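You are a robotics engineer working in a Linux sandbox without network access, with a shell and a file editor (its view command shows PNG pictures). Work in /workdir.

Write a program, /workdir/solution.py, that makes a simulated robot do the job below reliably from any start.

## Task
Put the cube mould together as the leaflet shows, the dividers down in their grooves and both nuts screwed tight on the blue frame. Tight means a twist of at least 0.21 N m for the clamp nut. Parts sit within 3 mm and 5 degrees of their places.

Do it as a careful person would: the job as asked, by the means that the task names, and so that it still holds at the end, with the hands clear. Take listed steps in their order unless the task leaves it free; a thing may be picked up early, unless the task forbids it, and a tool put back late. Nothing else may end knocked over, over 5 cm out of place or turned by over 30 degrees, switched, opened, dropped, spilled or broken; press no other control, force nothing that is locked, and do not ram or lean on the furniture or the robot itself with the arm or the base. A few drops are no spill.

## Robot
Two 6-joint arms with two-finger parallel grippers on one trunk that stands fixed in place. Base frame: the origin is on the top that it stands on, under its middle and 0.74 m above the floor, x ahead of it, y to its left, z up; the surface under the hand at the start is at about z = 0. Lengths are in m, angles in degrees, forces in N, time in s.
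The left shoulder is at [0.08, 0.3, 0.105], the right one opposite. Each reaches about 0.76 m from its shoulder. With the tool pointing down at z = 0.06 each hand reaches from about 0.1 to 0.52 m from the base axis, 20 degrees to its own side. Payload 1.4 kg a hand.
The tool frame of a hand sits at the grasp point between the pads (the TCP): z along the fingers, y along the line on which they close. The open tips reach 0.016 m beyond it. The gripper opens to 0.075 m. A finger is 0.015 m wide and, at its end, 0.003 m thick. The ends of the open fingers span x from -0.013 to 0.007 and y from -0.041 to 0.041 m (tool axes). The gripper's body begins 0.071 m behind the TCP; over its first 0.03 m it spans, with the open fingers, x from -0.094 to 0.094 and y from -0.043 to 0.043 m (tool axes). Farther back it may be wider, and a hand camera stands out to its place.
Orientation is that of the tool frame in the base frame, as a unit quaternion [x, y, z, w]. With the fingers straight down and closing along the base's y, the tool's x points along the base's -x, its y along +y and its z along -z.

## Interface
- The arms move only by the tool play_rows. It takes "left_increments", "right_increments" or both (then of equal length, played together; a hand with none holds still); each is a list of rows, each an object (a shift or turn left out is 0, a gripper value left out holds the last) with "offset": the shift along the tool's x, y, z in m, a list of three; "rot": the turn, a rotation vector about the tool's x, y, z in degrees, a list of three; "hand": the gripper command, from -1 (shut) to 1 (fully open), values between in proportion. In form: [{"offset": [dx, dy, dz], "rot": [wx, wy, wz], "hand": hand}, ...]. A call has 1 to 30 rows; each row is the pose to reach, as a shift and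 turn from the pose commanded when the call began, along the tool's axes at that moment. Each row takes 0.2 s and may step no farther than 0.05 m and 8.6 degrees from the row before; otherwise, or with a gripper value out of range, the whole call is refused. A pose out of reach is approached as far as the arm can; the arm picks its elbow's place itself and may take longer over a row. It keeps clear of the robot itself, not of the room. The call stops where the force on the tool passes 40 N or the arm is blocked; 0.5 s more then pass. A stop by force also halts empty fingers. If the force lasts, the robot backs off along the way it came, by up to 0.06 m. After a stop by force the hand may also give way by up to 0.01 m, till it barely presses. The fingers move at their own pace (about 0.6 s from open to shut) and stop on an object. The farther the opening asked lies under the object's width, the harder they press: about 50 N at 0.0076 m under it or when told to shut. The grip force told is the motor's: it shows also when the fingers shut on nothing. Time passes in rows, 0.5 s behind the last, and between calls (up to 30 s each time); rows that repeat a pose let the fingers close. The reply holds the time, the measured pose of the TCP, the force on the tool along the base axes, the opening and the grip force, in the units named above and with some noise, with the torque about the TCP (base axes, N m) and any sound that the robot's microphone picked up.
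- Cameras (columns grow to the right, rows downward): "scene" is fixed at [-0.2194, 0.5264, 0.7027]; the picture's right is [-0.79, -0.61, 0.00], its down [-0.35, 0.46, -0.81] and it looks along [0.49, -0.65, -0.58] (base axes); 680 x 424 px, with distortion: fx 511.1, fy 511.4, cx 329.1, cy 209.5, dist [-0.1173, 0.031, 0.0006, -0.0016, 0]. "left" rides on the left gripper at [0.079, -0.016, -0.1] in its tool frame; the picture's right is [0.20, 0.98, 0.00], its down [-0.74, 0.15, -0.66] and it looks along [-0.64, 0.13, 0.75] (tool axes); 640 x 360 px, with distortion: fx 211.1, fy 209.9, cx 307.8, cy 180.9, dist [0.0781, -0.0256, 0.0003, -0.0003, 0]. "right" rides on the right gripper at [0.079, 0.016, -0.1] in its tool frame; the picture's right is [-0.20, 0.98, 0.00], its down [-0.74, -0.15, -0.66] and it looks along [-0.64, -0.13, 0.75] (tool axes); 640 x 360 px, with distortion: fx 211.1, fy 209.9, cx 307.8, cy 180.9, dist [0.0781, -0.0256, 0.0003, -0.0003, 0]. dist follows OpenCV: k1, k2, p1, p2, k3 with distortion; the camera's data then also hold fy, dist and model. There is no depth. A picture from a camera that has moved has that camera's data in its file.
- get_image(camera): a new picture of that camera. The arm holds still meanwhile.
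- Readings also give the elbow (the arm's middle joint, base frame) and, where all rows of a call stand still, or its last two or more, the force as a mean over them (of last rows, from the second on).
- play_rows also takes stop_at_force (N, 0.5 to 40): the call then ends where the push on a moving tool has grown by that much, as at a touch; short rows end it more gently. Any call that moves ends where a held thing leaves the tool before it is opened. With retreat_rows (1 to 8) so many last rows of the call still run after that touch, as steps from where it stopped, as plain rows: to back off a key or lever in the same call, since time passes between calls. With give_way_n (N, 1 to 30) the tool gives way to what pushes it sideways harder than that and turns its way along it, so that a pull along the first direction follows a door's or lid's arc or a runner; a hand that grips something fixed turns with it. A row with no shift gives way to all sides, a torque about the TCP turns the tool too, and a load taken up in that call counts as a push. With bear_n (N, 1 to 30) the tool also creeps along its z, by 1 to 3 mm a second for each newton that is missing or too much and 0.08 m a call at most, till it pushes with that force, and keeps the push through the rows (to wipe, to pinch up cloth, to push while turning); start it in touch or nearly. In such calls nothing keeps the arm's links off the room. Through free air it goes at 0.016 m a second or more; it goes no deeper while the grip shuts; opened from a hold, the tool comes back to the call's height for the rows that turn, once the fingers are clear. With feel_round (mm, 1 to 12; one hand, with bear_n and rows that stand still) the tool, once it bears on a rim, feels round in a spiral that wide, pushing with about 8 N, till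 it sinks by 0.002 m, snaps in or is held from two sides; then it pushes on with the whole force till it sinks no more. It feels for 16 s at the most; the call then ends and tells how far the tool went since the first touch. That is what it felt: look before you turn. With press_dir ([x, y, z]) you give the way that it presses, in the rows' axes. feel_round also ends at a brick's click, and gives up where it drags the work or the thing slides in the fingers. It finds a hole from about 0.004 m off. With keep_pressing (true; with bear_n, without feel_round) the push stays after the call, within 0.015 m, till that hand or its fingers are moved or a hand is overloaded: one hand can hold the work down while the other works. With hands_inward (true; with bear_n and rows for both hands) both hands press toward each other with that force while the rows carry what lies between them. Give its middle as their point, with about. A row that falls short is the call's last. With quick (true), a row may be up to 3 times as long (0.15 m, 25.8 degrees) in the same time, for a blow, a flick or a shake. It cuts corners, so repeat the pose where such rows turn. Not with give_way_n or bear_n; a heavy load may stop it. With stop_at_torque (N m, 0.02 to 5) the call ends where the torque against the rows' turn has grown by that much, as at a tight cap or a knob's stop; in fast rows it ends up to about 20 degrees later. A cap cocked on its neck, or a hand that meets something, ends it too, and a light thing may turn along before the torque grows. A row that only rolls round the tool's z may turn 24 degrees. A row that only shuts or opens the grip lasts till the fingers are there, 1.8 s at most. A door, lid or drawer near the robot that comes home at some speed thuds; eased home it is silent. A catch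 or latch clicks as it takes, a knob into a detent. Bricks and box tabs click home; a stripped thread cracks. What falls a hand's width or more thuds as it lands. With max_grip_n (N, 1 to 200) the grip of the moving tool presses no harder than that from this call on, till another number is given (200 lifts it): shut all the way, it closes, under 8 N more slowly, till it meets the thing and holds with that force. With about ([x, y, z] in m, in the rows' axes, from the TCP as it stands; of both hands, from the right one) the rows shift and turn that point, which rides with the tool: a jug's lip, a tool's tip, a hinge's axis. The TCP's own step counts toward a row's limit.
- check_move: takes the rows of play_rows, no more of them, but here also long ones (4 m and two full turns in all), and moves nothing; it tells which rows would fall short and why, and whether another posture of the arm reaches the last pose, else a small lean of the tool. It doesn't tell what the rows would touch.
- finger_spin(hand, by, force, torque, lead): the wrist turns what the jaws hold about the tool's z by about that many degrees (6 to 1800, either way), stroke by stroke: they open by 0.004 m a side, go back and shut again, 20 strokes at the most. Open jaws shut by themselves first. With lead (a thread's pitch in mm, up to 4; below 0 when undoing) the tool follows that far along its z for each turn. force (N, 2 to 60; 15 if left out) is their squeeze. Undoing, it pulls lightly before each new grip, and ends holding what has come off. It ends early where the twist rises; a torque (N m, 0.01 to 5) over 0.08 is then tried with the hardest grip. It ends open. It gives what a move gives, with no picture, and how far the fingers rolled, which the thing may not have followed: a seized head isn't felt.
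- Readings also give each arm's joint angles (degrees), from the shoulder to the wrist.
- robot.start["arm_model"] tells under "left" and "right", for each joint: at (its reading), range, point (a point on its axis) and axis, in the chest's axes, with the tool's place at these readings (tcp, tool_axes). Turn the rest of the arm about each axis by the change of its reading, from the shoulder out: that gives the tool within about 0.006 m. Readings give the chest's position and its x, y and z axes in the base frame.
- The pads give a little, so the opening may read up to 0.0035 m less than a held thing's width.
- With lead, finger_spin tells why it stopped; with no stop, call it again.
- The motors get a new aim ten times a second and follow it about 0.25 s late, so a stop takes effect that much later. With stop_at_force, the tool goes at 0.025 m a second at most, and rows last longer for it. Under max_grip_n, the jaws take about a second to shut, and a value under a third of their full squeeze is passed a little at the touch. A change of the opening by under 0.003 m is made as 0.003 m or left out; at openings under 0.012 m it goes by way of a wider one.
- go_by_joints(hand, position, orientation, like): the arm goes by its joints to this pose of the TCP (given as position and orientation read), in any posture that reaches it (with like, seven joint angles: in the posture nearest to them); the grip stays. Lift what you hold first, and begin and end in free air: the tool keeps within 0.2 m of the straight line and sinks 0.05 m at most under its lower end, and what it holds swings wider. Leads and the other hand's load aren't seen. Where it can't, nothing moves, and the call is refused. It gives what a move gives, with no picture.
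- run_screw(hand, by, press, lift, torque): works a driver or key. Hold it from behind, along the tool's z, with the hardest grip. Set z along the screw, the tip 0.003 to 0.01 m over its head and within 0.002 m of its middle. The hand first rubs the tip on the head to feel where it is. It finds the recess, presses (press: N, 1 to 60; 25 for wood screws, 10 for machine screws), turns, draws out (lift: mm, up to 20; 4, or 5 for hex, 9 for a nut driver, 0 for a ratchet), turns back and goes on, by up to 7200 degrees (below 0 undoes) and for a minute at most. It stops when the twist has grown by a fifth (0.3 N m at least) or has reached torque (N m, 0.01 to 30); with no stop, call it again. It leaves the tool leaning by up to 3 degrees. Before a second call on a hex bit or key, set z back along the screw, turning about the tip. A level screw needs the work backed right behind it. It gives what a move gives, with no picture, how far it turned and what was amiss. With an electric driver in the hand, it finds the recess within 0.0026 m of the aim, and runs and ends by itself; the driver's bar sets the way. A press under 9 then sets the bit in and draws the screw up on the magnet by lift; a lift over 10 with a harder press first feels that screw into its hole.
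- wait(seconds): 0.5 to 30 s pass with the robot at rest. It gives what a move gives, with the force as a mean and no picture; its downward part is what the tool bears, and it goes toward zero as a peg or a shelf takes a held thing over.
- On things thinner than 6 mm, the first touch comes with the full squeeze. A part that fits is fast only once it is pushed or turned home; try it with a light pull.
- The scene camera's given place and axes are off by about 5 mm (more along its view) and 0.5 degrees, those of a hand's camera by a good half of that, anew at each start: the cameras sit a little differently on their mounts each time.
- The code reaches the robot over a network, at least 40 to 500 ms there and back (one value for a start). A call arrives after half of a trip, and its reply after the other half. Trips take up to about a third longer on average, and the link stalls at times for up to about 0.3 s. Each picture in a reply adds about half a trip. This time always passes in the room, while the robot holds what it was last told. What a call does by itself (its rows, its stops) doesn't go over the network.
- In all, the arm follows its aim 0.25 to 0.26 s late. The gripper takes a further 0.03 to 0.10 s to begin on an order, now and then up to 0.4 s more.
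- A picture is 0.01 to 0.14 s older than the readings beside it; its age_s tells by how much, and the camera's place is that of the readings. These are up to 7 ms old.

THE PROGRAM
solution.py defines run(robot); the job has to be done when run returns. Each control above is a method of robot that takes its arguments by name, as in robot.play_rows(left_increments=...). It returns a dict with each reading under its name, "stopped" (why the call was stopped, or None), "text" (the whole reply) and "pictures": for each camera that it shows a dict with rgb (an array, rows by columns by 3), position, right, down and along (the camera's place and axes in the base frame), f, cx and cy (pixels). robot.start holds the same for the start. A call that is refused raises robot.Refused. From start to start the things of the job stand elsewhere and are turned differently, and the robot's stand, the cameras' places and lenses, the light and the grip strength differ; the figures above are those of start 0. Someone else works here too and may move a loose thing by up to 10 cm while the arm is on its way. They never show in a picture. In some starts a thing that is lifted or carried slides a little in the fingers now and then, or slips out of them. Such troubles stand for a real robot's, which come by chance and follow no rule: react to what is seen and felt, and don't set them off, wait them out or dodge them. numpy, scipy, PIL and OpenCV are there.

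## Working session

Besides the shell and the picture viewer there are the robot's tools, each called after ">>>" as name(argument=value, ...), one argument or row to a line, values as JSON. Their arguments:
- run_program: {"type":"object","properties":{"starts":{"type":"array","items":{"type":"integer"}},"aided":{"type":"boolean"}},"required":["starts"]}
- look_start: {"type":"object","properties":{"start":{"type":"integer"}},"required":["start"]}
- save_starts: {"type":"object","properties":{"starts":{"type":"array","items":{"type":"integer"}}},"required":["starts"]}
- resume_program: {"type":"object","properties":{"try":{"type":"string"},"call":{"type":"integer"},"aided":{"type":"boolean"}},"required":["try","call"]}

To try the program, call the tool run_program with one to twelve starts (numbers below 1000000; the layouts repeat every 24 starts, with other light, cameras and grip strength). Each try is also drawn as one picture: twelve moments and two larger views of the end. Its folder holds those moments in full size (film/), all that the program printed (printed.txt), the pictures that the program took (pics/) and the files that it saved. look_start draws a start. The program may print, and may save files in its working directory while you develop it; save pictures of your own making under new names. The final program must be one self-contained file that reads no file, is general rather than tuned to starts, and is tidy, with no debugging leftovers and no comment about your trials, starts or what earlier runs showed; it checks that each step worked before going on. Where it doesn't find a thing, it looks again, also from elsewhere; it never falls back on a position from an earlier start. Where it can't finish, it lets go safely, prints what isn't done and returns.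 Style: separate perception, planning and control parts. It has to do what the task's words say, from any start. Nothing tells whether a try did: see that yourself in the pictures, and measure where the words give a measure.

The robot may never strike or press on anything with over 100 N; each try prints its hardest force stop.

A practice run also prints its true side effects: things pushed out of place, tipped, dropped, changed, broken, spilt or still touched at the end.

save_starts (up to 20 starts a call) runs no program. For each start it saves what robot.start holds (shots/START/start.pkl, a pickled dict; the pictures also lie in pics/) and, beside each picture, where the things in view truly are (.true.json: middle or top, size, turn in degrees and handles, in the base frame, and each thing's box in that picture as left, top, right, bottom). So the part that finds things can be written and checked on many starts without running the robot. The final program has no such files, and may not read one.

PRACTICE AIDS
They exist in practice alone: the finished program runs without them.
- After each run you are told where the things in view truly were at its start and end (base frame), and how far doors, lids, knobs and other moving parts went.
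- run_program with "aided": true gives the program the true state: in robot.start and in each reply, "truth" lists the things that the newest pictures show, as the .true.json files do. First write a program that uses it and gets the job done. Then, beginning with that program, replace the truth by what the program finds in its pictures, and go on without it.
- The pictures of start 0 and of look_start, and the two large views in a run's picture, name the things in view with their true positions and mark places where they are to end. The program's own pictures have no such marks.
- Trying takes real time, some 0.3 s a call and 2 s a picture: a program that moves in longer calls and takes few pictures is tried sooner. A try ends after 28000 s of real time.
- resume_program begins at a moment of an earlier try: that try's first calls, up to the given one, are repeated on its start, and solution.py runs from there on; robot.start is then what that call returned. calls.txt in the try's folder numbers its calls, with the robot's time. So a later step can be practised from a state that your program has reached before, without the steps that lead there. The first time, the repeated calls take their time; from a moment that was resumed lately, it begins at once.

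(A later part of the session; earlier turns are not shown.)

```bash
cd /workdir; cat src/a_geometry.py src/b_models.py
```

```text
"""Assembles the cube mould: two walls, four dividers, the filling frame and two clamp nuts.

The file has five parts: geometry, models (arm and things), perception, planning and control.
All lengths are in metres and all angles in radians. Poses are 4 x 4 matrices.
"""
import contextlib
import functools
import itertools

import cv2
import numpy as np
from scipy.optimize import linear_sum_assignment
from scipy.spatial import ConvexHull
from scipy.spatial.distance import cdist
from scipy.spatial.transform import Rotation

# ======================================================================================
# Geometry
# ======================================================================================

MM = 0.001
DEG = np.pi / 180
X, Y, Z = np.eye(3)
DOWN = np.diag([-1.0, 1.0, -1.0])


def turn(vector):
    """Rotation matrix of a rotation vector."""
    return cv2.Rodrigues(np.asarray(vector, float))[0]


def turn_of(matrix):
    """Rotation vector of a rotation matrix."""
    return cv2.Rodrigues(np.ascontiguousarray(matrix[:3, :3]))[0].ravel()


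def pose(rotation=None, position=(0.0, 0.0, 0.0)):
    result = np.eye(4)
    if rotation is not None:
        result[:3, :3] = rotation
    result[:3, 3] = position
    return result


def flat_pose(x, y, yaw, z=0.0):
    return pose(turn(Z * yaw), (x, y, z))


def inverse(frame):
    return pose(frame[:3, :3].T, -frame[:3, :3].T @ frame[:3, 3])


def apply(frame, points):
    return np.asarray(points) @ frame[:3, :3].T + frame[:3, 3]


def shifted(frame, shift):
    return pose(frame[:3, :3], frame[:3, 3] + shift)


def raised(frame, height):
    return shifted(frame, Z * height)


def nudge(error, pivot=(0.0, 0.0, 0.0)):
    """The motion that turns by error[3:] about the pivot and shifts by error[:3]."""
    rotation = turn(error[3:6])
    return pose(rotation, error[:3] + pivot - rotation @ pivot)


def blend(start, end, share):
    """The pose that lies the given share of the straight way from start to end."""
    rotation = turn(share * turn_of(end[:3, :3] @ start[:3, :3].T)) @ start[:3, :3]
    return pose(rotation, start[:3, 3] + share * (end[:3, 3] - start[:3, 3]))


def separation(first, second):
    """Distance and angle between two poses."""
    return (np.linalg.norm(first[:3, 3] - second[:3, 3]),
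            np.linalg.norm(turn_of(first[:3, :3].T @ second[:3, :3])))


def offset(frame, reference):
    """Shift and turn (six numbers, base axes) that take the reference to the frame."""
    return np.r_[frame[:3, 3] - reference[:3, 3], turn_of(frame[:3, :3] @ reference[:3, :3].T)]


def displaced(frame, change):
    """The frame moved by such an offset."""
    return pose(turn(change[3:]) @ frame[:3, :3], frame[:3, 3] + change[:3])


def yaw_of(frame):
    return np.arctan2(frame[1, 0], frame[0, 0])


def tilt_of(frame):
    return np.arccos(np.clip(abs(frame[2, 2]), 0, 1))


def wrap(angle, period=2 * np.pi):
    return (angle + period / 2) % period - period / 2


def unit(vectors):
    return vectors / np.maximum(np.linalg.norm(vectors, axis=-1, keepdims=True), 1e-12)


def twists(axes, origin):
    """Twists (6 x 6) of shifts along and turns about three axes through a point."""
    result = np.zeros((6, 6))
    result[:3, :3] = result[3:, 3:] = axes
    result[:3, 3:] = np.cross(origin, axes.T).T
    return result


def rectangle(length, width, x=0.0, y=0.0):
    return np.array([(-1, -1), (1, -1), (1, 1), (-1, 1)]) * (length / 2, width / 2) + (x, y)


def circle(radius, x=0.0, y=0.0, corners=16):
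    angles = np.arange(corners) * 2 * np.pi / corners
    return np.c_[np.cos(angles), np.sin(angles)] * radius * (1 + 3.3 / corners ** 2) + (x, y)


def prism(outline, bottom, top):
    return np.array([(x, y, z) for x, y in outline for z in (bottom, top)])


def balls(points, radius=0.0):
    """Rows of centre and radius."""
    return np.c_[points, np.full(len(points), radius)]


def moved_balls(frame, rows):
    return np.c_[apply(frame, rows[:, :3]), rows[:, 3]]


def ball_gap(first, second):
    return (cdist(first[:, :3], second[:, :3]) - first[:, 3:] - second[:, 3]).min()


def balls_hide(rows, points, eye):
    """Which points the balls hide from the eye."""
    sights, towards = unit(points - eye), rows[:, :3] - eye
    along = sights @ towards.T
    between = (along > 0) & (along < np.linalg.norm(points - eye, axis=1)[:, None])
    return (between & ((towards ** 2).sum(1) - along ** 2 < rows[:, 3] ** 2)).any(1)


def surface_points(bodies, step):
    """The corners of convex bodies and points about a step apart on their faces."""
    points = []
    for body in bodies:
        for triangle in body[ConvexHull(body).simplices]:
            count = int(2 * np.linalg.norm(np.ptp(triangle, axis=0)) / step) + 1
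            first, second = np.triu_indices(count + 1)
            points.append(np.c_[first, second - first, count - second] @ triangle / count)
    points = np.vstack(points)
    outer = np.argsort(-np.linalg.norm(points - points.mean(0), axis=1))
    _, first = np.unique((points[outer] / step).round(), axis=0, return_index=True)
    return np.vstack([*bodies, points[outer[first]]])


class Solids:
    """A set of convex bodies, each kept as its bounding planes."""

    def __init__(self, bodies):
        self.bodies = [np.asarray(body, float) for body in bodies]
        planes = [np.unique(ConvexHull(body).equations.round(7), axis=0) for body in self.bodies]
        most = max(len(faces) for faces in planes)
        self.planes = np.array([np.resize(faces, (most, 4)) for faces in planes])
        self.corners = np.vstack(self.bodies)
        self.low, self.high = self.corners.min(0), self.corners.max(0)
        self.centre = (self.low + self.high) / 2
        self.radius = np.linalg.norm(self.high - self.centre)

    def distance(self, points):
        """A lower bound of each point's distance from the bodies, negative inside."""
        return (self.planes[..., :3] @ points.T + self.planes[..., 3:]).max(1).min(0)

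    def clearance(self, rows, limit):
        """The least distance of some balls from the bodies, if it is under the limit."""
        rows = rows[np.maximum(self.low - rows[:, :3], rows[:, :3] - self.high).max(1) - rows[:, 3] < limit]
        return (self.distance(rows[:, :3]) - rows[:, 3]).min(initial=limit)

    def hide(self, points, eye, margin):
        """Which points the bodies, grown by the margin, hide from the eye."""
        start = self.planes[..., :3] @ points.T + self.planes[..., 3:] - margin
        end = (self.planes[..., :3] @ eye + self.planes[..., 3])[..., None] - margin
        slope = end - start
        crossing = -start / np.where(np.abs(slope) < 1e-12, 1e-12, slope)
        enter = np.where(slope < 0, crossing, 0).max(1).clip(0, None)
        leave = np.where(slope >= 0, crossing, 1).min(1).clip(None, 1)
        return (enter < leave).any(0)


# ======================================================================================
# Models: the arm
# ======================================================================================

SIDES = ("left", "right")
FOOT = {"left": np.array([0.06, 0.3, 0.0]), "right": np.array([0.06, -0.3, 0.0])}
JOINT_AXES = (Z, Y, Y, Y, X, Z)
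JOINT_STEPS = np.array([(0, 0, 0), (0.02, 0, 0.105), (0, 0, 0.264), (0.245, 0, 0.06), (0, 0, -0.074), (0, 0, 0)])
JOINT_LOW = np.array([-148, -88, -66, -178, -88, -118]) * DEG
JOINT_HIGH = np.array([148, 118, 85, -2, 88, 118]) * DEG
WRIST_TO_TOOL = pose(DOWN, (-0.044, 0.0, -0.1663))
FULL_GAP = 0.075
TIP = 0.016


def other_side(side):
    return SIDES[side == "left"]


def camera_mount(sign):
    axes = [[0.2029 * sign, -0.7384, -0.6431], [0.9792, 0.153 * sign, 0.1332 * sign], [0.0, -0.6568, 0.754]]
    return pose(Rotation.from_matrix(axes).as_matrix(), (0.0786, -0.0163 * sign, -0.0996))


MOUNT = {"left": camera_mount(1), "right": camera_mount(-1)}


def arm_frames(side, joints):
    """The frames of the six joints and, last, of the tool."""
    frames = [pose(None, FOOT[side])]
    for axis, step, angle in zip(JOINT_AXES, JOINT_STEPS, joints):
        frames.append(frames[-1] @ pose(turn(axis * angle), step))
    return frames[1:] + [frames[-1] @ WRIST_TO_TOOL]


def arm_joints(side, tool):
    """The elbow-up joint angles that give this tool pose, or None if it is too far."""
    wrist = tool @ inverse(WRIST_TO_TOOL)
    x, y, z = wrist[:3, 3] - FOOT[side]
    swing = np.arctan2(y, x)
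    axes = turn(-Z * swing) @ wrist[:3, :3]
    pitch = np.arctan2(axes[0, 2], axes[2, 2])
    out = np.hypot(x, y) - JOINT_STEPS[1, 0] - JOINT_STEPS[4, 2] * np.sin(pitch)
    up = z - JOINT_STEPS[1, 2] - JOINT_STEPS[4, 2] * np.cos(pitch)
    upper, fore = np.linalg.norm(JOINT_STEPS[2:4], axis=1)
    cosine = (out ** 2 + up ** 2 - upper ** 2 - fore ** 2) / (2 * upper * fore)
    if abs(cosine) > 1:
        return None
    bend = np.arccos(cosine)
    shoulder = np.arctan2(out, up) - np.arctan2(fore * np.sin(bend), upper + fore * cosine)
    elbow = bend - np.arctan2(JOINT_STEPS[3, 0], JOINT_STEPS[3, 2])
    return np.array([swing, shoulder, elbow, pitch - shoulder - elbow,
                     np.arcsin(np.clip(-axes[1, 2], -1, 1)), np.arctan2(axes[1, 0], axes[1, 1])])


def joint_room(joints):
    """How far the joints are from the nearest end of their range."""
    return -np.pi if joints is None else min((joints - JOINT_LOW).min(), (JOINT_HIGH - joints).min())


def finger_slices(*slices):
    """Corners of a finger from its cross sections: height, rear edge and thickness in mm."""
    return np.array([(x, y, z) for z, rear, thick in slices for x in (rear, 7) for y in (0, thick)]) * MM


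FINGER = Solids([finger_slices((16, -6, 2.7), (1, -18.5, 5.5), (-11, -29, 7.7)),
                 finger_slices((-11, -29, 7.7), (-52, -68, 25.5)),
                 finger_slices((-52, -68, 25.5), (-70, -94, 25.5))])
PALM = Solids([prism(rectangle(0.102, 0.096, -0.043), -0.1, -0.064)])


def finger_poses(gap):
    """Where the two fingers are in the tool frame; the second one is a mirror image."""
    return [pose(np.diag([1.0, sign, 1.0]), (0, sign * gap / 2, 0)) for sign in (1, -1)]


def strung(start, end, count, radius):
    return balls(np.linspace(start, end, count), radius)


FINGER_BALLS = balls(surface_points(FINGER.bodies, 7 * MM))
WRIST_BALLS = np.vstack([balls(surface_points(PALM.bodies, 16 * MM), 2 * MM),
                         strung((-0.044, 0, -0.118), (-0.044, 0, -0.166), 3, 0.037),
                         strung((-0.015, 0, -0.125), (0.079, 0, -0.11), 6, 0.016)])
UPPER_ARM_BALLS = 6
LINK_BALLS = {1: strung((0, 0, 0.06), (0, 0, 0.264), UPPER_ARM_BALLS, 0.037),
              2: np.vstack([strung((0, 0, 0), (0.05, 0, 0.055), 3, 0.052),
                            strung((0.08, 0, 0.06), (0.245, 0, 0.06), 6, 0.043)]),
              3: np.array([(0, 0, -0.035, 0.04), (0.03, 0, -0.07, 0.043), (0.062, 0, -0.07, 0.043)])}


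def hand_balls(side, gap):
    """Balls that cover a hand with its camera, in the tool frame."""
    camera = balls([apply(MOUNT[side], (0, 0, -0.008))], 0.02)
    return np.vstack([moved_balls(finger, FINGER_BALLS) for finger in finger_poses(gap)] + [WRIST_BALLS, camera])


def link_balls(frames):
    return np.vstack([moved_balls(frames[joint], rows) for joint, rows in LINK_BALLS.items()])


def arm_balls(frames):
    """Few balls that cover a whole arm with its hand."""
    hand = [(-0.044, 0, -0.14, 0.045), (-0.044, 0, -0.07, 0.072), (-0.01, 0, -0.015, 0.05), (0.06, 0, -0.11, 0.045)]
    return np.vstack([link_balls(frames), moved_balls(frames[-1], np.array(hand))])


def pedestal(side):
    x, y, _ = FOOT[side]
    return [prism(circle(0.046, x + 0.005, y, 8), 0, 0.14), prism(rectangle(0.075, 0.205, x, y), 0, 0.008)]


PEDESTALS = {side: Solids(pedestal(side)) for side in SIDES}
TRUNK = Solids([prism(circle(0.052, corners=12), 0, 0.115),
                np.vstack([prism(circle(0.028, x, corners=8), z, z + 0.01) for x, z in ((0, 0.1), (-0.165, 0.54))]),
                prism(circle(0.03, -0.16, corners=8), 0.54, 0.64), prism(rectangle(0.085, 0.135, -0.122), 0.62, 0.7)])


# ======================================================================================
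# Models: the things
# ======================================================================================

# Mixes of red, green and blue, each counted against the table's wood, in which a thing stands out.
TINTS = {"dark": (-0.75, -0.45, 0.2), "steel": (-0.9, -0.3, 1.2), "blue": (-0.8, 0.0, 0.6),
         "brass": (0.9, 0.5, -1.4), "light": (0.7, 0.5, 0.0), "black": (-0.35, -0.4, -0.3),
         "paper": (-0.7, 0.0, 1.0)}
TINT_NAMES = list(TINTS)
OUTLINE, CREASE, ALWAYS = range(3)


def rim(outline, height, facing, tint, mode=OUTLINE, step=3 * MM):
    """Samples along the rim of a level face that faces up (1) or down (-1).

    A row holds the point, the rim's direction, the normals of the face and of the flank, the tint and
    the mode. An OUTLINE counts only where it borders the background, a CREASE wherever the face shows.
    """
    rows = []
    for start, end in zip(outline, np.roll(outline, -1, axis=0)):
        along = unit(end - start)
        count = max(1, round(np.linalg.norm(end - start) / step))
        for share in (np.arange(count) + 0.5) / count:
            rows.append([*(start + share * (end - start)), height, *along, 0, 0, 0, facing,
                         along[1], -along[0], 0, TINT_NAMES.index(tint), mode])
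    return np.array(rows)


def uprights(outline, bottom, top, tint, step=3 * MM):
    """Samples along the upright edges of a prism, in the form of rim()."""
    along = unit(np.roll(outline, -1, axis=0) - outline)
    normals = np.c_[along[:, 1], -along[:, 0], np.zeros(len(along))]
    return np.array([[*corner, z, *Z, *before, *after, TINT_NAMES.index(tint), OUTLINE]
                     for corner, before, after in zip(outline, np.roll(normals, 1, axis=0), normals)
                     for z in np.arange(bottom + step / 2, top, step)])


def silhouette(outline, bottom, top, tint, step=3 * MM):
    return np.vstack([rim(outline, top, 1, tint, step=step), rim(outline, bottom, -1, tint, step=step),
                      uprights(outline, bottom, top, tint, step)])


class Shape:
    """What is known of a kind of thing: its convex bodies and the edges that show in pictures."""

    def __init__(self, name, bodies, edges):
        self.name = name
        self.solids = Solids(bodies)
        self.edges = np.vstack(edges)

    def balls(self):
        return balls(surface_points(self.solids.bodies, 9 * MM))


PLATE, WALL_HEIGHT, FRAME_HEIGHT, NUT_HEIGHT = 0.012, 0.050, 0.012, 0.016
STUD_X, STUD_TOP, STUD_RADIUS = 0.120, 0.094, 0.004
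PIN_X, PIN_Y, PIN_TOP = 0.107, 0.033, 0.028
WALL_WIDTH, WALL_END, LUG_END, LUG_HEIGHT = 0.016, 0.093, 0.115, 0.008
GROOVES, GROOVE_WIDTH, GROOVE_DEPTH = (-0.084, -0.028, 0.028, 0.084), 0.0072, 0.004
DIVIDER_THICK, DIVIDER_WIDTH = 0.006, 0.057
SLOTS, SLOT_FLOOR = (-0.066, -0.022, 0.022, 0.066), 0.010
WINDOW_LENGTH, WINDOW_WIDTH, FRAME_WIDTH = 0.162, 0.050, 0.082
NUT_RADIUS, HUB_RADIUS, HUB_HEIGHT = 0.0143, 0.0075, 0.006
WALL_TOP = PLATE + WALL_HEIGHT
FRAME_TOP = WALL_TOP + FRAME_HEIGHT
THREAD_START, THREAD_PITCH = 0.0815, 0.00125


def base_shape():
    plate = rectangle(0.274, 0.116)
    studs = [prism(circle(STUD_RADIUS, x, corners=8), PLATE, STUD_TOP) for x in (-STUD_X, STUD_X)]
    pins = [prism(rectangle(0.006, 0.006, x, y), PLATE, PIN_TOP) for x in (-PIN_X, PIN_X) for y in (-PIN_Y, PIN_Y)]
    return Shape("base", [prism(plate, 0, PLATE)] + studs + pins, [silhouette(plate, 0.002, PLATE, "dark", 4 * MM)])


def wall_shape():
    """The grooves are on the wall's -y side."""
    half, floor = WALL_WIDTH / 2, WALL_WIDTH / 2 - GROOVE_DEPTH
    top = [(-WALL_END, -half), (WALL_END, -half), (WALL_END, half)]
    for x in GROOVES[::-1]:
        right, left = x + GROOVE_WIDTH / 2, x - GROOVE_WIDTH / 2
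        top += [(right, half), (right, floor), (left, floor), (left, half)]
    top = -np.array(top + [(-WALL_END, half)])
    lugs = rectangle(2 * LUG_END, WALL_WIDTH)
    lug_rim = rim(lugs, LUG_HEIGHT, 1, "steel", CREASE)
    holes = [rim(circle(0.0036, x, corners=8)[::-1], LUG_HEIGHT, 1, "steel", CREASE) for x in (-PIN_X, PIN_X)]
    return Shape("wall", [prism(rectangle(2 * WALL_END, WALL_WIDTH), 0, WALL_HEIGHT), prism(lugs, 0, LUG_HEIGHT)],
                 [rim(top, WALL_HEIGHT, 1, "steel", CREASE, 2 * MM), lug_rim[np.abs(lug_rim[:, 0]) > WALL_END]] + holes)


def divider_shape():
    outline = rectangle(DIVIDER_THICK, DIVIDER_WIDTH)
    return Shape("divider", [prism(outline, 0, WALL_HEIGHT)], [silhouette(outline, 0, WALL_HEIGHT, "brass", 2 * MM)])


def frame_shape(tip_width=0.032, shoulder=0.100):
    end = np.array([(shoulder, -FRAME_WIDTH / 2), (0.136, -tip_width / 2), (0.136, tip_width / 2),
                    (shoulder, FRAME_WIDTH / 2)])
    end_body = np.vstack([end, [(WINDOW_LENGTH / 2, y) for y in (FRAME_WIDTH / 2, -FRAME_WIDTH / 2)]])
    rails = [rectangle(WINDOW_LENGTH + 0.002, (FRAME_WIDTH - WINDOW_WIDTH) / 2, 0, sign * (FRAME_WIDTH + WINDOW_WIDTH) / 4)
             for sign in (1, -1)]
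    window = rectangle(WINDOW_LENGTH, WINDOW_WIDTH)[::-1]
    return Shape("frame", [prism(outline, 0, FRAME_HEIGHT) for outline in rails + [end_body, -end_body]],
                 [silhouette(np.vstack([end, -end]), 0, FRAME_HEIGHT, "blue"), silhouette(window, 0, FRAME_HEIGHT, "blue")])


def nut_shape():
    """A knurled disc that stands on a narrow hub."""
    return Shape("nut", [prism(circle(NUT_RADIUS, corners=12), HUB_HEIGHT, NUT_HEIGHT),
                         prism(circle(HUB_RADIUS, corners=8), 0, HUB_HEIGHT)],
                 [silhouette(circle(NUT_RADIUS, corners=36), HUB_HEIGHT, NUT_HEIGHT, "black"),
                  silhouette(circle(HUB_RADIUS, corners=18), 0, HUB_HEIGHT, "black")])


def holder_shape():
    plate = rectangle(0.180, 0.076)
    ribs = [prism(rectangle(0.018, 0.066, x), SLOT_FLOOR, 0.022) for x in SLOTS]
    return Shape("holder", [prism(plate, 0, SLOT_FLOOR)] + ribs, [silhouette(plate, 0, SLOT_FLOOR, "dark", 4 * MM)])


BOARD = pose(turn(X * 59.7 * DEG), (0.0, -0.0965, 0.008))
BOARD_WIDTH, BOARD_HEIGHT = 0.42, 0.297
TOP_VIEW = (0.137, 0.057, 0.126, 0.061)


def leaflet_shape():
    """A board that leans back over its foot and faces -y, with a dark picture of the mould from above."""
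    profile = [(-0.0965, 0.0), (-0.0965, 0.008), (0.054, 0.265), (0.06, 0.262), (0.0965, 0.0)]
    border = rim(rectangle(BOARD_WIDTH, BOARD_HEIGHT, 0, BOARD_HEIGHT / 2 - 0.003), 0, 1, "paper", CREASE, 10 * MM)
    edges = np.vstack([border[border[:, 1] < 0.1], rim(rectangle(*TOP_VIEW), 0, 1, "black", CREASE, 6 * MM)])
    edges[:, :12] = (edges[:, :12].reshape(-1, 3) @ BOARD[:3, :3].T).reshape(-1, 12)
    edges[:, :3] += BOARD[:3, 3]
    return Shape("leaflet", [[(x, y, z) for x in (-BOARD_WIDTH / 2, BOARD_WIDTH / 2) for y, z in profile]], [edges])


def fingers_shape(gap):
    """Both fingers in the tool frame, with their outer front edges and inner rear edges."""
    lines = [(Y, [(6.45, 3.4, 12), (6.4, 5.45, 1), (6.4, 7.45, -10.5), (6.4, 14.7, -28), (6.3, 22.3, -46)]),
             (-Y, [(-5.85, 0.1, 15), (-9.25, 0.05, 11), (-18.4, 0.15, 1), (-33.9, 1.25, -16), (-51.2, 2.45, -35)])]
    edges = [[*apply(finger, start + share * (end - start)), *finger[:3, :3] @ unit(end - start), 0, 0, 0,
              *finger[:3, :3] @ outward, TINT_NAMES.index("black"), ALWAYS]
             for finger in finger_poses(gap) for outward, line in lines
             for start, end in itertools.pairwise(np.array(line) * MM) for share in np.arange(0.1, 1, 0.2)]
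    return Shape("fingers", [apply(finger, body) for finger in finger_poses(gap) for body in FINGER.bodies], edges)


BASE, WALL, DIVIDER = base_shape(), wall_shape(), divider_shape()
FRAME, NUT, HOLDER, LEAFLET = frame_shape(), nut_shape(), holder_shape(), leaflet_shape()
```

```bash
cd /workdir; cat src/c_perception.py
```

```text
# ======================================================================================
# Perception: pictures
# ======================================================================================

def wood_colour(rgb):
    """The colour of the lit table top in a picture, or None if too little of it shows."""
    pixels = rgb[::4, ::4].reshape(-1, 3).astype(float) + 1
    green, blue = pixels[:, 1] / pixels[:, 0], pixels[:, 2] / pixels[:, 0]
    warm = (green > 0.68) & (green < 0.97) & (blue > 0.38) & (blue < 0.8) & (blue < 0.86 * green) & (pixels[:, 0] > 60)
    if warm.mean() < 0.04:
        return None
    pixels = pixels[warm]
    return np.median(pixels[pixels[:, 0] >= np.percentile(pixels[:, 0], 40)], axis=0)


class View:
    """One picture with its lens; the colours are counted against the wood of the table."""

    def __init__(self, camera, picture, wood, gap):
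        self.camera, self.gap = camera, gap
        self.told = pose(np.array([picture["right"], picture["down"], picture["along"]]).T, picture["position"])
        self.told[:3, :3] = Rotation.from_matrix(self.told[:3, :3]).as_matrix()
        self.focal = np.array([picture["f"], picture.get("fy", picture["f"])])
        self.centre = np.array([picture["cx"], picture["cy"]])
        self.lens = np.array(picture.get("dist", np.zeros(5)), float)
        self.colours = (picture["rgb"] / wood).astype(np.float32)
        self.size = np.array(self.colours.shape[1::-1])
        self.widest = 1.15 * np.sum((self.size / 2 / self.focal) ** 2)
        self.tints = {}

    def tint(self, name):
        if name not in self.tints:
            self.tints[name] = cv2.GaussianBlur(self.colours @ np.float32(TINTS[name]), (0, 0), 0.6)
        return self.tints[name]

    def project(self, points):
        """Pixels of points given in the camera's frame; far outside the picture if they are not in view."""
        depth = np.maximum(points[:, 2], 1e-3)
        x, y = points[:, 0] / depth, points[:, 1] / depth
        square = x * x + y * y
        capped = np.minimum(square, self.widest)
        k1, k2, p1, p2, k3 = self.lens
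        gain = 1 + capped * (k1 + capped * (k2 + capped * k3))
        x, y = (x * gain + 2 * p1 * x * y + p2 * (capped + 2 * x * x),
                y * gain + 2 * p2 * x * y + p1 * (capped + 2 * y * y))
        pixels = np.c_[x, y] * self.focal + self.centre
        pixels[(points[:, 2] < 0.01) | (square > self.widest)] = -1e4
        return pixels

    def rays(self, pixels):
        """The directions in the camera's frame in which these pixels look."""
        flat = cv2.undistortPoints(((pixels - self.centre) / self.focal)[:, None], np.eye(3), self.lens)
        return np.c_[flat[:, 0], np.ones(len(pixels))]

    def contains(self, pixels, border=3):
        return ((pixels > border) & (pixels < self.size - 1 - border)).all(1)

    def find_edges(self, tint, pixels, normals, reach):
        """Where within reach along each normal the tint falls off most steeply, and by how much."""
        steps = np.arange(-reach.max() - 1, reach.max() + 1.25, 0.5)
        line = pixels[:, None] + normals[:, None] * steps[:, None]
        across = normals[:, None, ::-1] * (0.8, -0.8)
        profile = sum(cv2.remap(self.tint(tint), (line + side * across).astype(np.float32), None, cv2.INTER_CUBIC,
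                                borderMode=cv2.BORDER_REPLICATE) for side in (-1, 0, 1)) / 3
        fall = profile[:, :-2] - profile[:, 2:]
        before, here, after, steps = fall[:, :-2], fall[:, 1:-1], fall[:, 2:], steps[2:-2]
        nearness = 1 - 0.6 * (steps / reach[:, None]) ** 2
        merit = np.where((here >= before) & (here >= after) & (nearness >= 0.4), here * nearness, 0)
        best = np.arange(len(pixels)), merit.argmax(1)
        bend = np.minimum(before[best] - 2 * here[best] + after[best], -1e-6)
        offsets = steps[best[1]] + np.clip(0.25 * (before[best] - after[best]) / bend, -0.5, 0.5)
        return offsets, np.where(merit[best] > 0, here[best], 0)


# ======================================================================================
# Perception: the estimate of the arms' errors and of the things' poses
# ======================================================================================

def spread(shift, angle):
    """Standard deviations of a pose from millimetres and degrees, each one number or three."""
    return np.r_[np.broadcast_to(shift, 3) * MM, np.broadcast_to(angle, 3) * DEG]


def resting(shift, angle):
    return spread((shift, shift, 0.15), (0.05, 0.05, angle))


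ARM_ERRORS = {"foot": spread(5, (1, 1, 0.5)), "zero": np.array([1.5, 1.5, 1.5, 3, 3, 3]) * DEG,
              "play": np.array([0.2, 0.15, 0.15, 0.25, 0.25, 0.25]) * DEG, "mount": spread(2.5, 0.35)}
EDGE_NOISE = 0.3
EDGE_STRENGTH = 0.035
SEARCH_STEPS = (35, 22, 12, 7, 4, 2.5, 2)


class Thing:
    """A thing whose pose is kept relative to what carries it: the table (None), a hand or another thing."""

    def __init__(self, shape):
        self.shape = shape
        self.parent, self.local, self.pivot, self.lost = None, np.eye(4), np.zeros(3), True

    @property
    def root(self):
        """The thing that this one sits in, or else itself."""
        return self.parent.root if isinstance(self.parent, Thing) else self


class Match:
    """The edges of one thing as found in one picture."""

    def __init__(self, thing, edges, normals, found, strength):
        self.thing, self.edges, self.normals, self.found, self.strength = thing, edges, normals, found, strength
        self.misses = np.full(len(edges), np.inf)

    @property
    def agreeing(self):
        return (np.abs(self.misses) < 0.8) & (self.strength > EDGE_STRENGTH)

    @property
    def share(self):
        return self.agreeing.mean() if len(self.edges) else 0.0


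class World:
    """A Kalman filter over named blocks of errors: of the arms, the cameras and the things."""

    def __init__(self):
        self.slots, self.error, self.covariance = {}, np.zeros(0), np.zeros((0, 0))
        self.listed, self.joints, self.gaps, self.wood = [], {}, {}, {}
        self.fingers, self.floor = Thing(None), 0.0
        self.reset(self.fingers, spread(1, 1))
        self.reset("scene", spread((5, 5, 9), 0.5))
        for side, (name, sigma) in itertools.product(SIDES, ARM_ERRORS.items()):
            self.reset((side, name), sigma)
        for camera in SIDES + ("scene",):
            self.reset((camera, "fringe"), np.full(len(TINTS), 0.25))

    def reset(self, block, sigma):
        if block not in self.slots:
            self.slots[block] = np.arange(len(sigma)) + len(self.error)
            self.error = np.pad(self.error, (0, len(sigma)))
            self.covariance = np.pad(self.covariance, (0, len(sigma)))
        self.fade(block, 0.0, sigma)

    def fade(self, block, keep, sigma):
        """Keeps that share of what is known of a block and adds new uncertainty."""
        slots = self.slots[block]
        self.error[slots] *= keep
        self.covariance[slots] *= np.reshape(keep, (-1, 1))
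        self.covariance[:, slots] *= keep
        self.covariance[slots, slots] += sigma ** 2

    def loosen(self, block, sigma):
        self.fade(block, 1.0, sigma)

    def value(self, block):
        return self.error[self.slots[block]]

    @property
    def things(self):
        """The things whose places are known."""
        return [thing for thing in self.listed if not thing.root.lost]

    def family(self, thing):
        return [member for member in self.listed if member.root is thing]

    def add(self, shape):
        """Lists a thing that has yet to be found."""
        self.listed.append(Thing(shape))
        self.reset(self.listed[-1], spread(1, 1))
        return self.listed[-1]

    def put(self, thing, parent, local, sigma):
        """Notes anew where a thing is, relative to its parent."""
        thing.parent, thing.local, thing.lost = parent, local, False
        thing.pivot = np.zeros(3) if parent in SIDES else apply(local, thing.shape.solids.centre) * (1, 1, 0)
        thing.pivot[2] = 0 if parent in SIDES else apply(local, thing.shape.solids.corners)[:, 2].min()
        self.reset(thing, sigma)
        return thing

    def snapshot(self):
        return self.error.copy(), self.covariance.copy(), [dict(vars(thing)) for thing in self.listed]

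    def restore(self, snapshot):
        self.error, self.covariance = snapshot[0].copy(), snapshot[1].copy()
        for thing, state in zip(self.listed, snapshot[2]):
            vars(thing).update(state)

    def note_joints(self, side, joints):
        """The play of a joint is forgotten as the joint moves on."""
        travel = np.abs(joints - self.joints.get(side, joints))
        keep = np.exp(-np.minimum(travel / (4 * DEG), 0.25) - np.linalg.norm(travel) / (40 * DEG))
        self.fade((side, "play"), keep, ARM_ERRORS["play"] * np.sqrt(1 - keep ** 2))
        self.joints[side] = joints

    def view(self, camera, picture):
        wood = wood_colour(picture["rgb"])
        self.wood[camera] = self.wood.get(camera, np.array([180.0, 150.0, 105.0])) if wood is None else wood
        view = View(camera, picture, self.wood[camera], self.gaps.get(camera))
        if camera in SIDES:
            view.joints = arm_joints(camera, view.told @ inverse(MOUNT[camera]))
            self.note_joints(camera, view.joints)
        return view

    def true_frames(self, side, joints):
        """Where the arm's joints and tool really are when the motors read these angles."""
        foot = nudge(self.value((side, "foot")), FOOT[side])
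        angles = joints + self.value((side, "zero")) + self.value((side, "play"))
        return [foot @ frame for frame in arm_frames(side, angles)]

    def joints_for(self, side, tool):
        """The motor angles that really bring the tool to this pose, or None."""
        angles = arm_joints(side, inverse(nudge(self.value((side, "foot")), FOOT[side])) @ tool)
        return None if angles is None else angles - self.value((side, "zero")) - self.value((side, "play"))

    def pose(self, item):
        """The pose of a tool (by its side) or a thing."""
        return self.locate(item)[0]

    def local_pose(self, thing):
        return nudge(self.value(thing), thing.pivot) @ thing.local

    def locate(self, item):
        """The pose of a tool or a thing, and its twist per unit of each error."""
        if item is None:
            return np.eye(4), np.zeros((6, len(self.error)))
        if item in SIDES:
            slope = np.zeros((6, len(self.error)))
            *frames, tool = self.true_frames(item, self.joints[item])
            axes = np.array([frame[:3, :3] @ axis for frame, axis in zip(frames, JOINT_AXES)])
            screws = np.c_[np.cross([frame[:3, 3] for frame in frames], axes), axes].T
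            slope[:, self.slots[item, "zero"]] = slope[:, self.slots[item, "play"]] = screws
            slope[:, self.slots[item, "foot"]] = twists(np.eye(3), FOOT[item])
            return tool, slope
        parent, slope = self.locate(item.parent)
        slope[:, self.slots[item]] = twists(parent[:3, :3], apply(parent, item.pivot + self.value(item)[:3]))
        return parent @ self.local_pose(item), slope

    def doubt(self, thing, side):
        """The standard deviation of a thing's place as an arm has it, in the worst direction."""
        frame, slope = self.locate(thing)
        slope = slope - self.locate(side)[1]
        slope[:, self.slots[side, "play"]] = 0
        slope = slope[:3] + np.cross(slope[3:].T, frame[:3, 3]).T
        return np.sqrt(np.linalg.eigvalsh(slope @ self.covariance @ slope.T)[-1])

    def locate_camera(self, view):
        if view.camera in SIDES:
            tool, slope = self.locate(view.camera)
            block, told = (view.camera, "mount"), tool @ MOUNT[view.camera]
        else:
            block, told, slope = "scene", view.told, np.zeros((6, len(self.error)))
        camera = told @ nudge(self.value(block))
        slope[:, self.slots[block]] = twists(camera[:3, :3], camera[:3, 3])
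        return camera, slope

    def hidden(self, view, eye, points, ignored=(), margin=1.2 * MM):
        """Which points are hidden from the eye by the robot or by a known thing."""
        blockers = [(thing.shape.solids, self.pose(thing), margin) for thing in self.things if thing not in ignored]
        blockers += [(solids, np.eye(4), margin + 5 * MM) for solids in (TRUNK, *PEDESTALS.values())]
        hidden = np.zeros(len(points), bool)
        for side in SIDES:
            frames = self.true_frames(side, self.joints[side])
            if side == view.camera:
                blockers += [(FINGER, frames[-1] @ finger, margin + 0.6 * MM) for finger in finger_poses(view.gap)]
                blockers += [(PALM, frames[-1], margin + 2 * MM)]
            rows = link_balls(frames)[:UPPER_ARM_BALLS] if side == view.camera else arm_balls(frames)
            hidden |= balls_hide(rows + (0, 0, 0, margin + 6 * MM), points, eye[:3, 3])
        sights = unit(points - eye[:3, 3])
        for solids, frame, margin in blockers:
            towards = apply(frame, solids.centre) - eye[:3, 3]
            near = (np.linalg.norm(np.cross(sights, towards), axis=1) < solids.radius + 2 * margin) & ~hidden
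            if near.any():
                local = inverse(frame)
                hidden[near] = solids.hide(apply(local, points[near]), apply(local, eye[:3, 3]), margin)
        return hidden

    def visible_edges(self, view, thing):
        """The edge samples of a thing that should show in the picture, thinned to the picture's grain."""
        camera, frame = self.locate_camera(view)[0], self.pose(thing)
        edges, eye = thing.shape.edges, apply(inverse(frame), camera[:3, 3])
        sight = unit(eye - edges[:, :3])
        face, flank = (sight * edges[:, 6:9]).sum(1), (sight * edges[:, 9:12]).sum(1)
        edges = edges[np.choose(edges[:, 13].astype(int), [face * flank < 0, face > 0.12, True])]
        pixels = view.project(apply(inverse(camera) @ frame, edges[:, :3]))
        _, first = np.unique((pixels // 2) @ (1, 4096) + edges[:, 12] / 8, return_index=True)
        edges = edges[first[view.contains(pixels[first])]]
        if thing is self.fingers:
            return edges
        edges = edges[~thing.shape.solids.hide(edges[:, :3], eye, -0.4 * MM)]
        return edges[~self.hidden(view, camera, apply(frame, edges[:, :3]), [thing])]

    def linearise(self, view, thing, edges, normals=None):
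        """Expected pixels of edge samples, their outward normals, and how they move with the errors."""
        (camera, camera_slope), (frame, thing_slope) = self.locate_camera(view), self.locate(thing)
        relative = inverse(camera) @ frame
        points = apply(relative, edges[:, :3])
        pixels = view.project(points)
        rates = np.stack([view.project(points + axis * 1e-5) - pixels for axis in np.eye(3)], axis=2) / 1e-5
        if normals is None:
            def seen(directions):
                return np.einsum("nij,nj->ni", rates, directions @ relative[:3, :3].T)
            normals = unit(seen(edges[:, 3:6]))[:, ::-1] * (1, -1)
            outward = edges[:, 9:12] + edges[:, 6:9] * (edges[:, 13:14] == OUTLINE)
            normals *= np.where((seen(outward) * normals).sum(1) < 0, -1, 1)[:, None]
        pull = np.einsum("ni,nij->nj", normals, rates) @ camera[:3, :3].T
        slope = np.c_[pull, np.cross(apply(frame, edges[:, :3]), pull)] @ (thing_slope - camera_slope)
        fringe = self.slots[view.camera, "fringe"][edges[:, 12].astype(int)]
        slope[np.arange(len(edges)), fringe] = 1
        return pixels + normals * self.error[fringe, None], normals, slope

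    def observe_fingers(self, view):
        """Finds out how the camera sits on its hand from the open fingers in its picture."""
        self.fingers.shape = fingers_shape(view.gap)
        self.observe(view, [self.put(self.fingers, view.camera, np.eye(4), spread(0.15, 0.1))])

    def match(self, view, thing, limit):
        edges = self.visible_edges(view, thing)
        pixels, normals, slope = self.linearise(view, thing, edges)
        reach = np.clip(3 * np.sqrt(((slope @ self.covariance) * slope).sum(1)) + 1, 2, limit)
        offsets, strength = np.zeros((2, len(edges)))
        for tint in np.unique(edges[:, 12]).astype(int):
            chosen = edges[:, 12] == tint
            offsets[chosen], strength[chosen] = view.find_edges(TINT_NAMES[tint], pixels[chosen], normals[chosen],
                                                                reach[chosen])
        return Match(thing, edges, normals, pixels + normals * offsets[:, None], strength)

    def observe(self, view, things, widest=12):
        """Fits the things' edges to a picture, from coarse to fine, and updates the whole estimate."""
        prior, information = self.error.copy(), np.linalg.inv(self.covariance)
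        for limit in [limit for limit in SEARCH_STEPS if limit <= widest]:
            matches = [self.match(view, thing, limit) for thing in things]
            for tolerance in (limit / 2, limit / 4, max(limit / 8, 0.4)):
                normal, gradient = information.copy(), information @ (prior - self.error)
                for match in matches:
                    pixels, _, slope = self.linearise(view, match.thing, match.edges, match.normals)
                    match.misses = ((match.found - pixels) * match.normals).sum(1)
                    weights = np.clip(match.strength / EDGE_STRENGTH - 0.7, 0, 2) / 2
                    weights *= (1 + (match.misses / tolerance / 1.5) ** 2) ** -2
                    weights /= (1 + weights.sum() / 80) * max(EDGE_NOISE, limit / 10) ** 2
                    normal += slope.T @ (slope * weights[:, None])
                    gradient += slope.T @ (match.misses * weights)
                self.error = self.error + np.linalg.solve(normal, gradient)
        self.covariance = np.linalg.inv(normal)
        self.covariance = (self.covariance + self.covariance.T) / 2
        return matches
```

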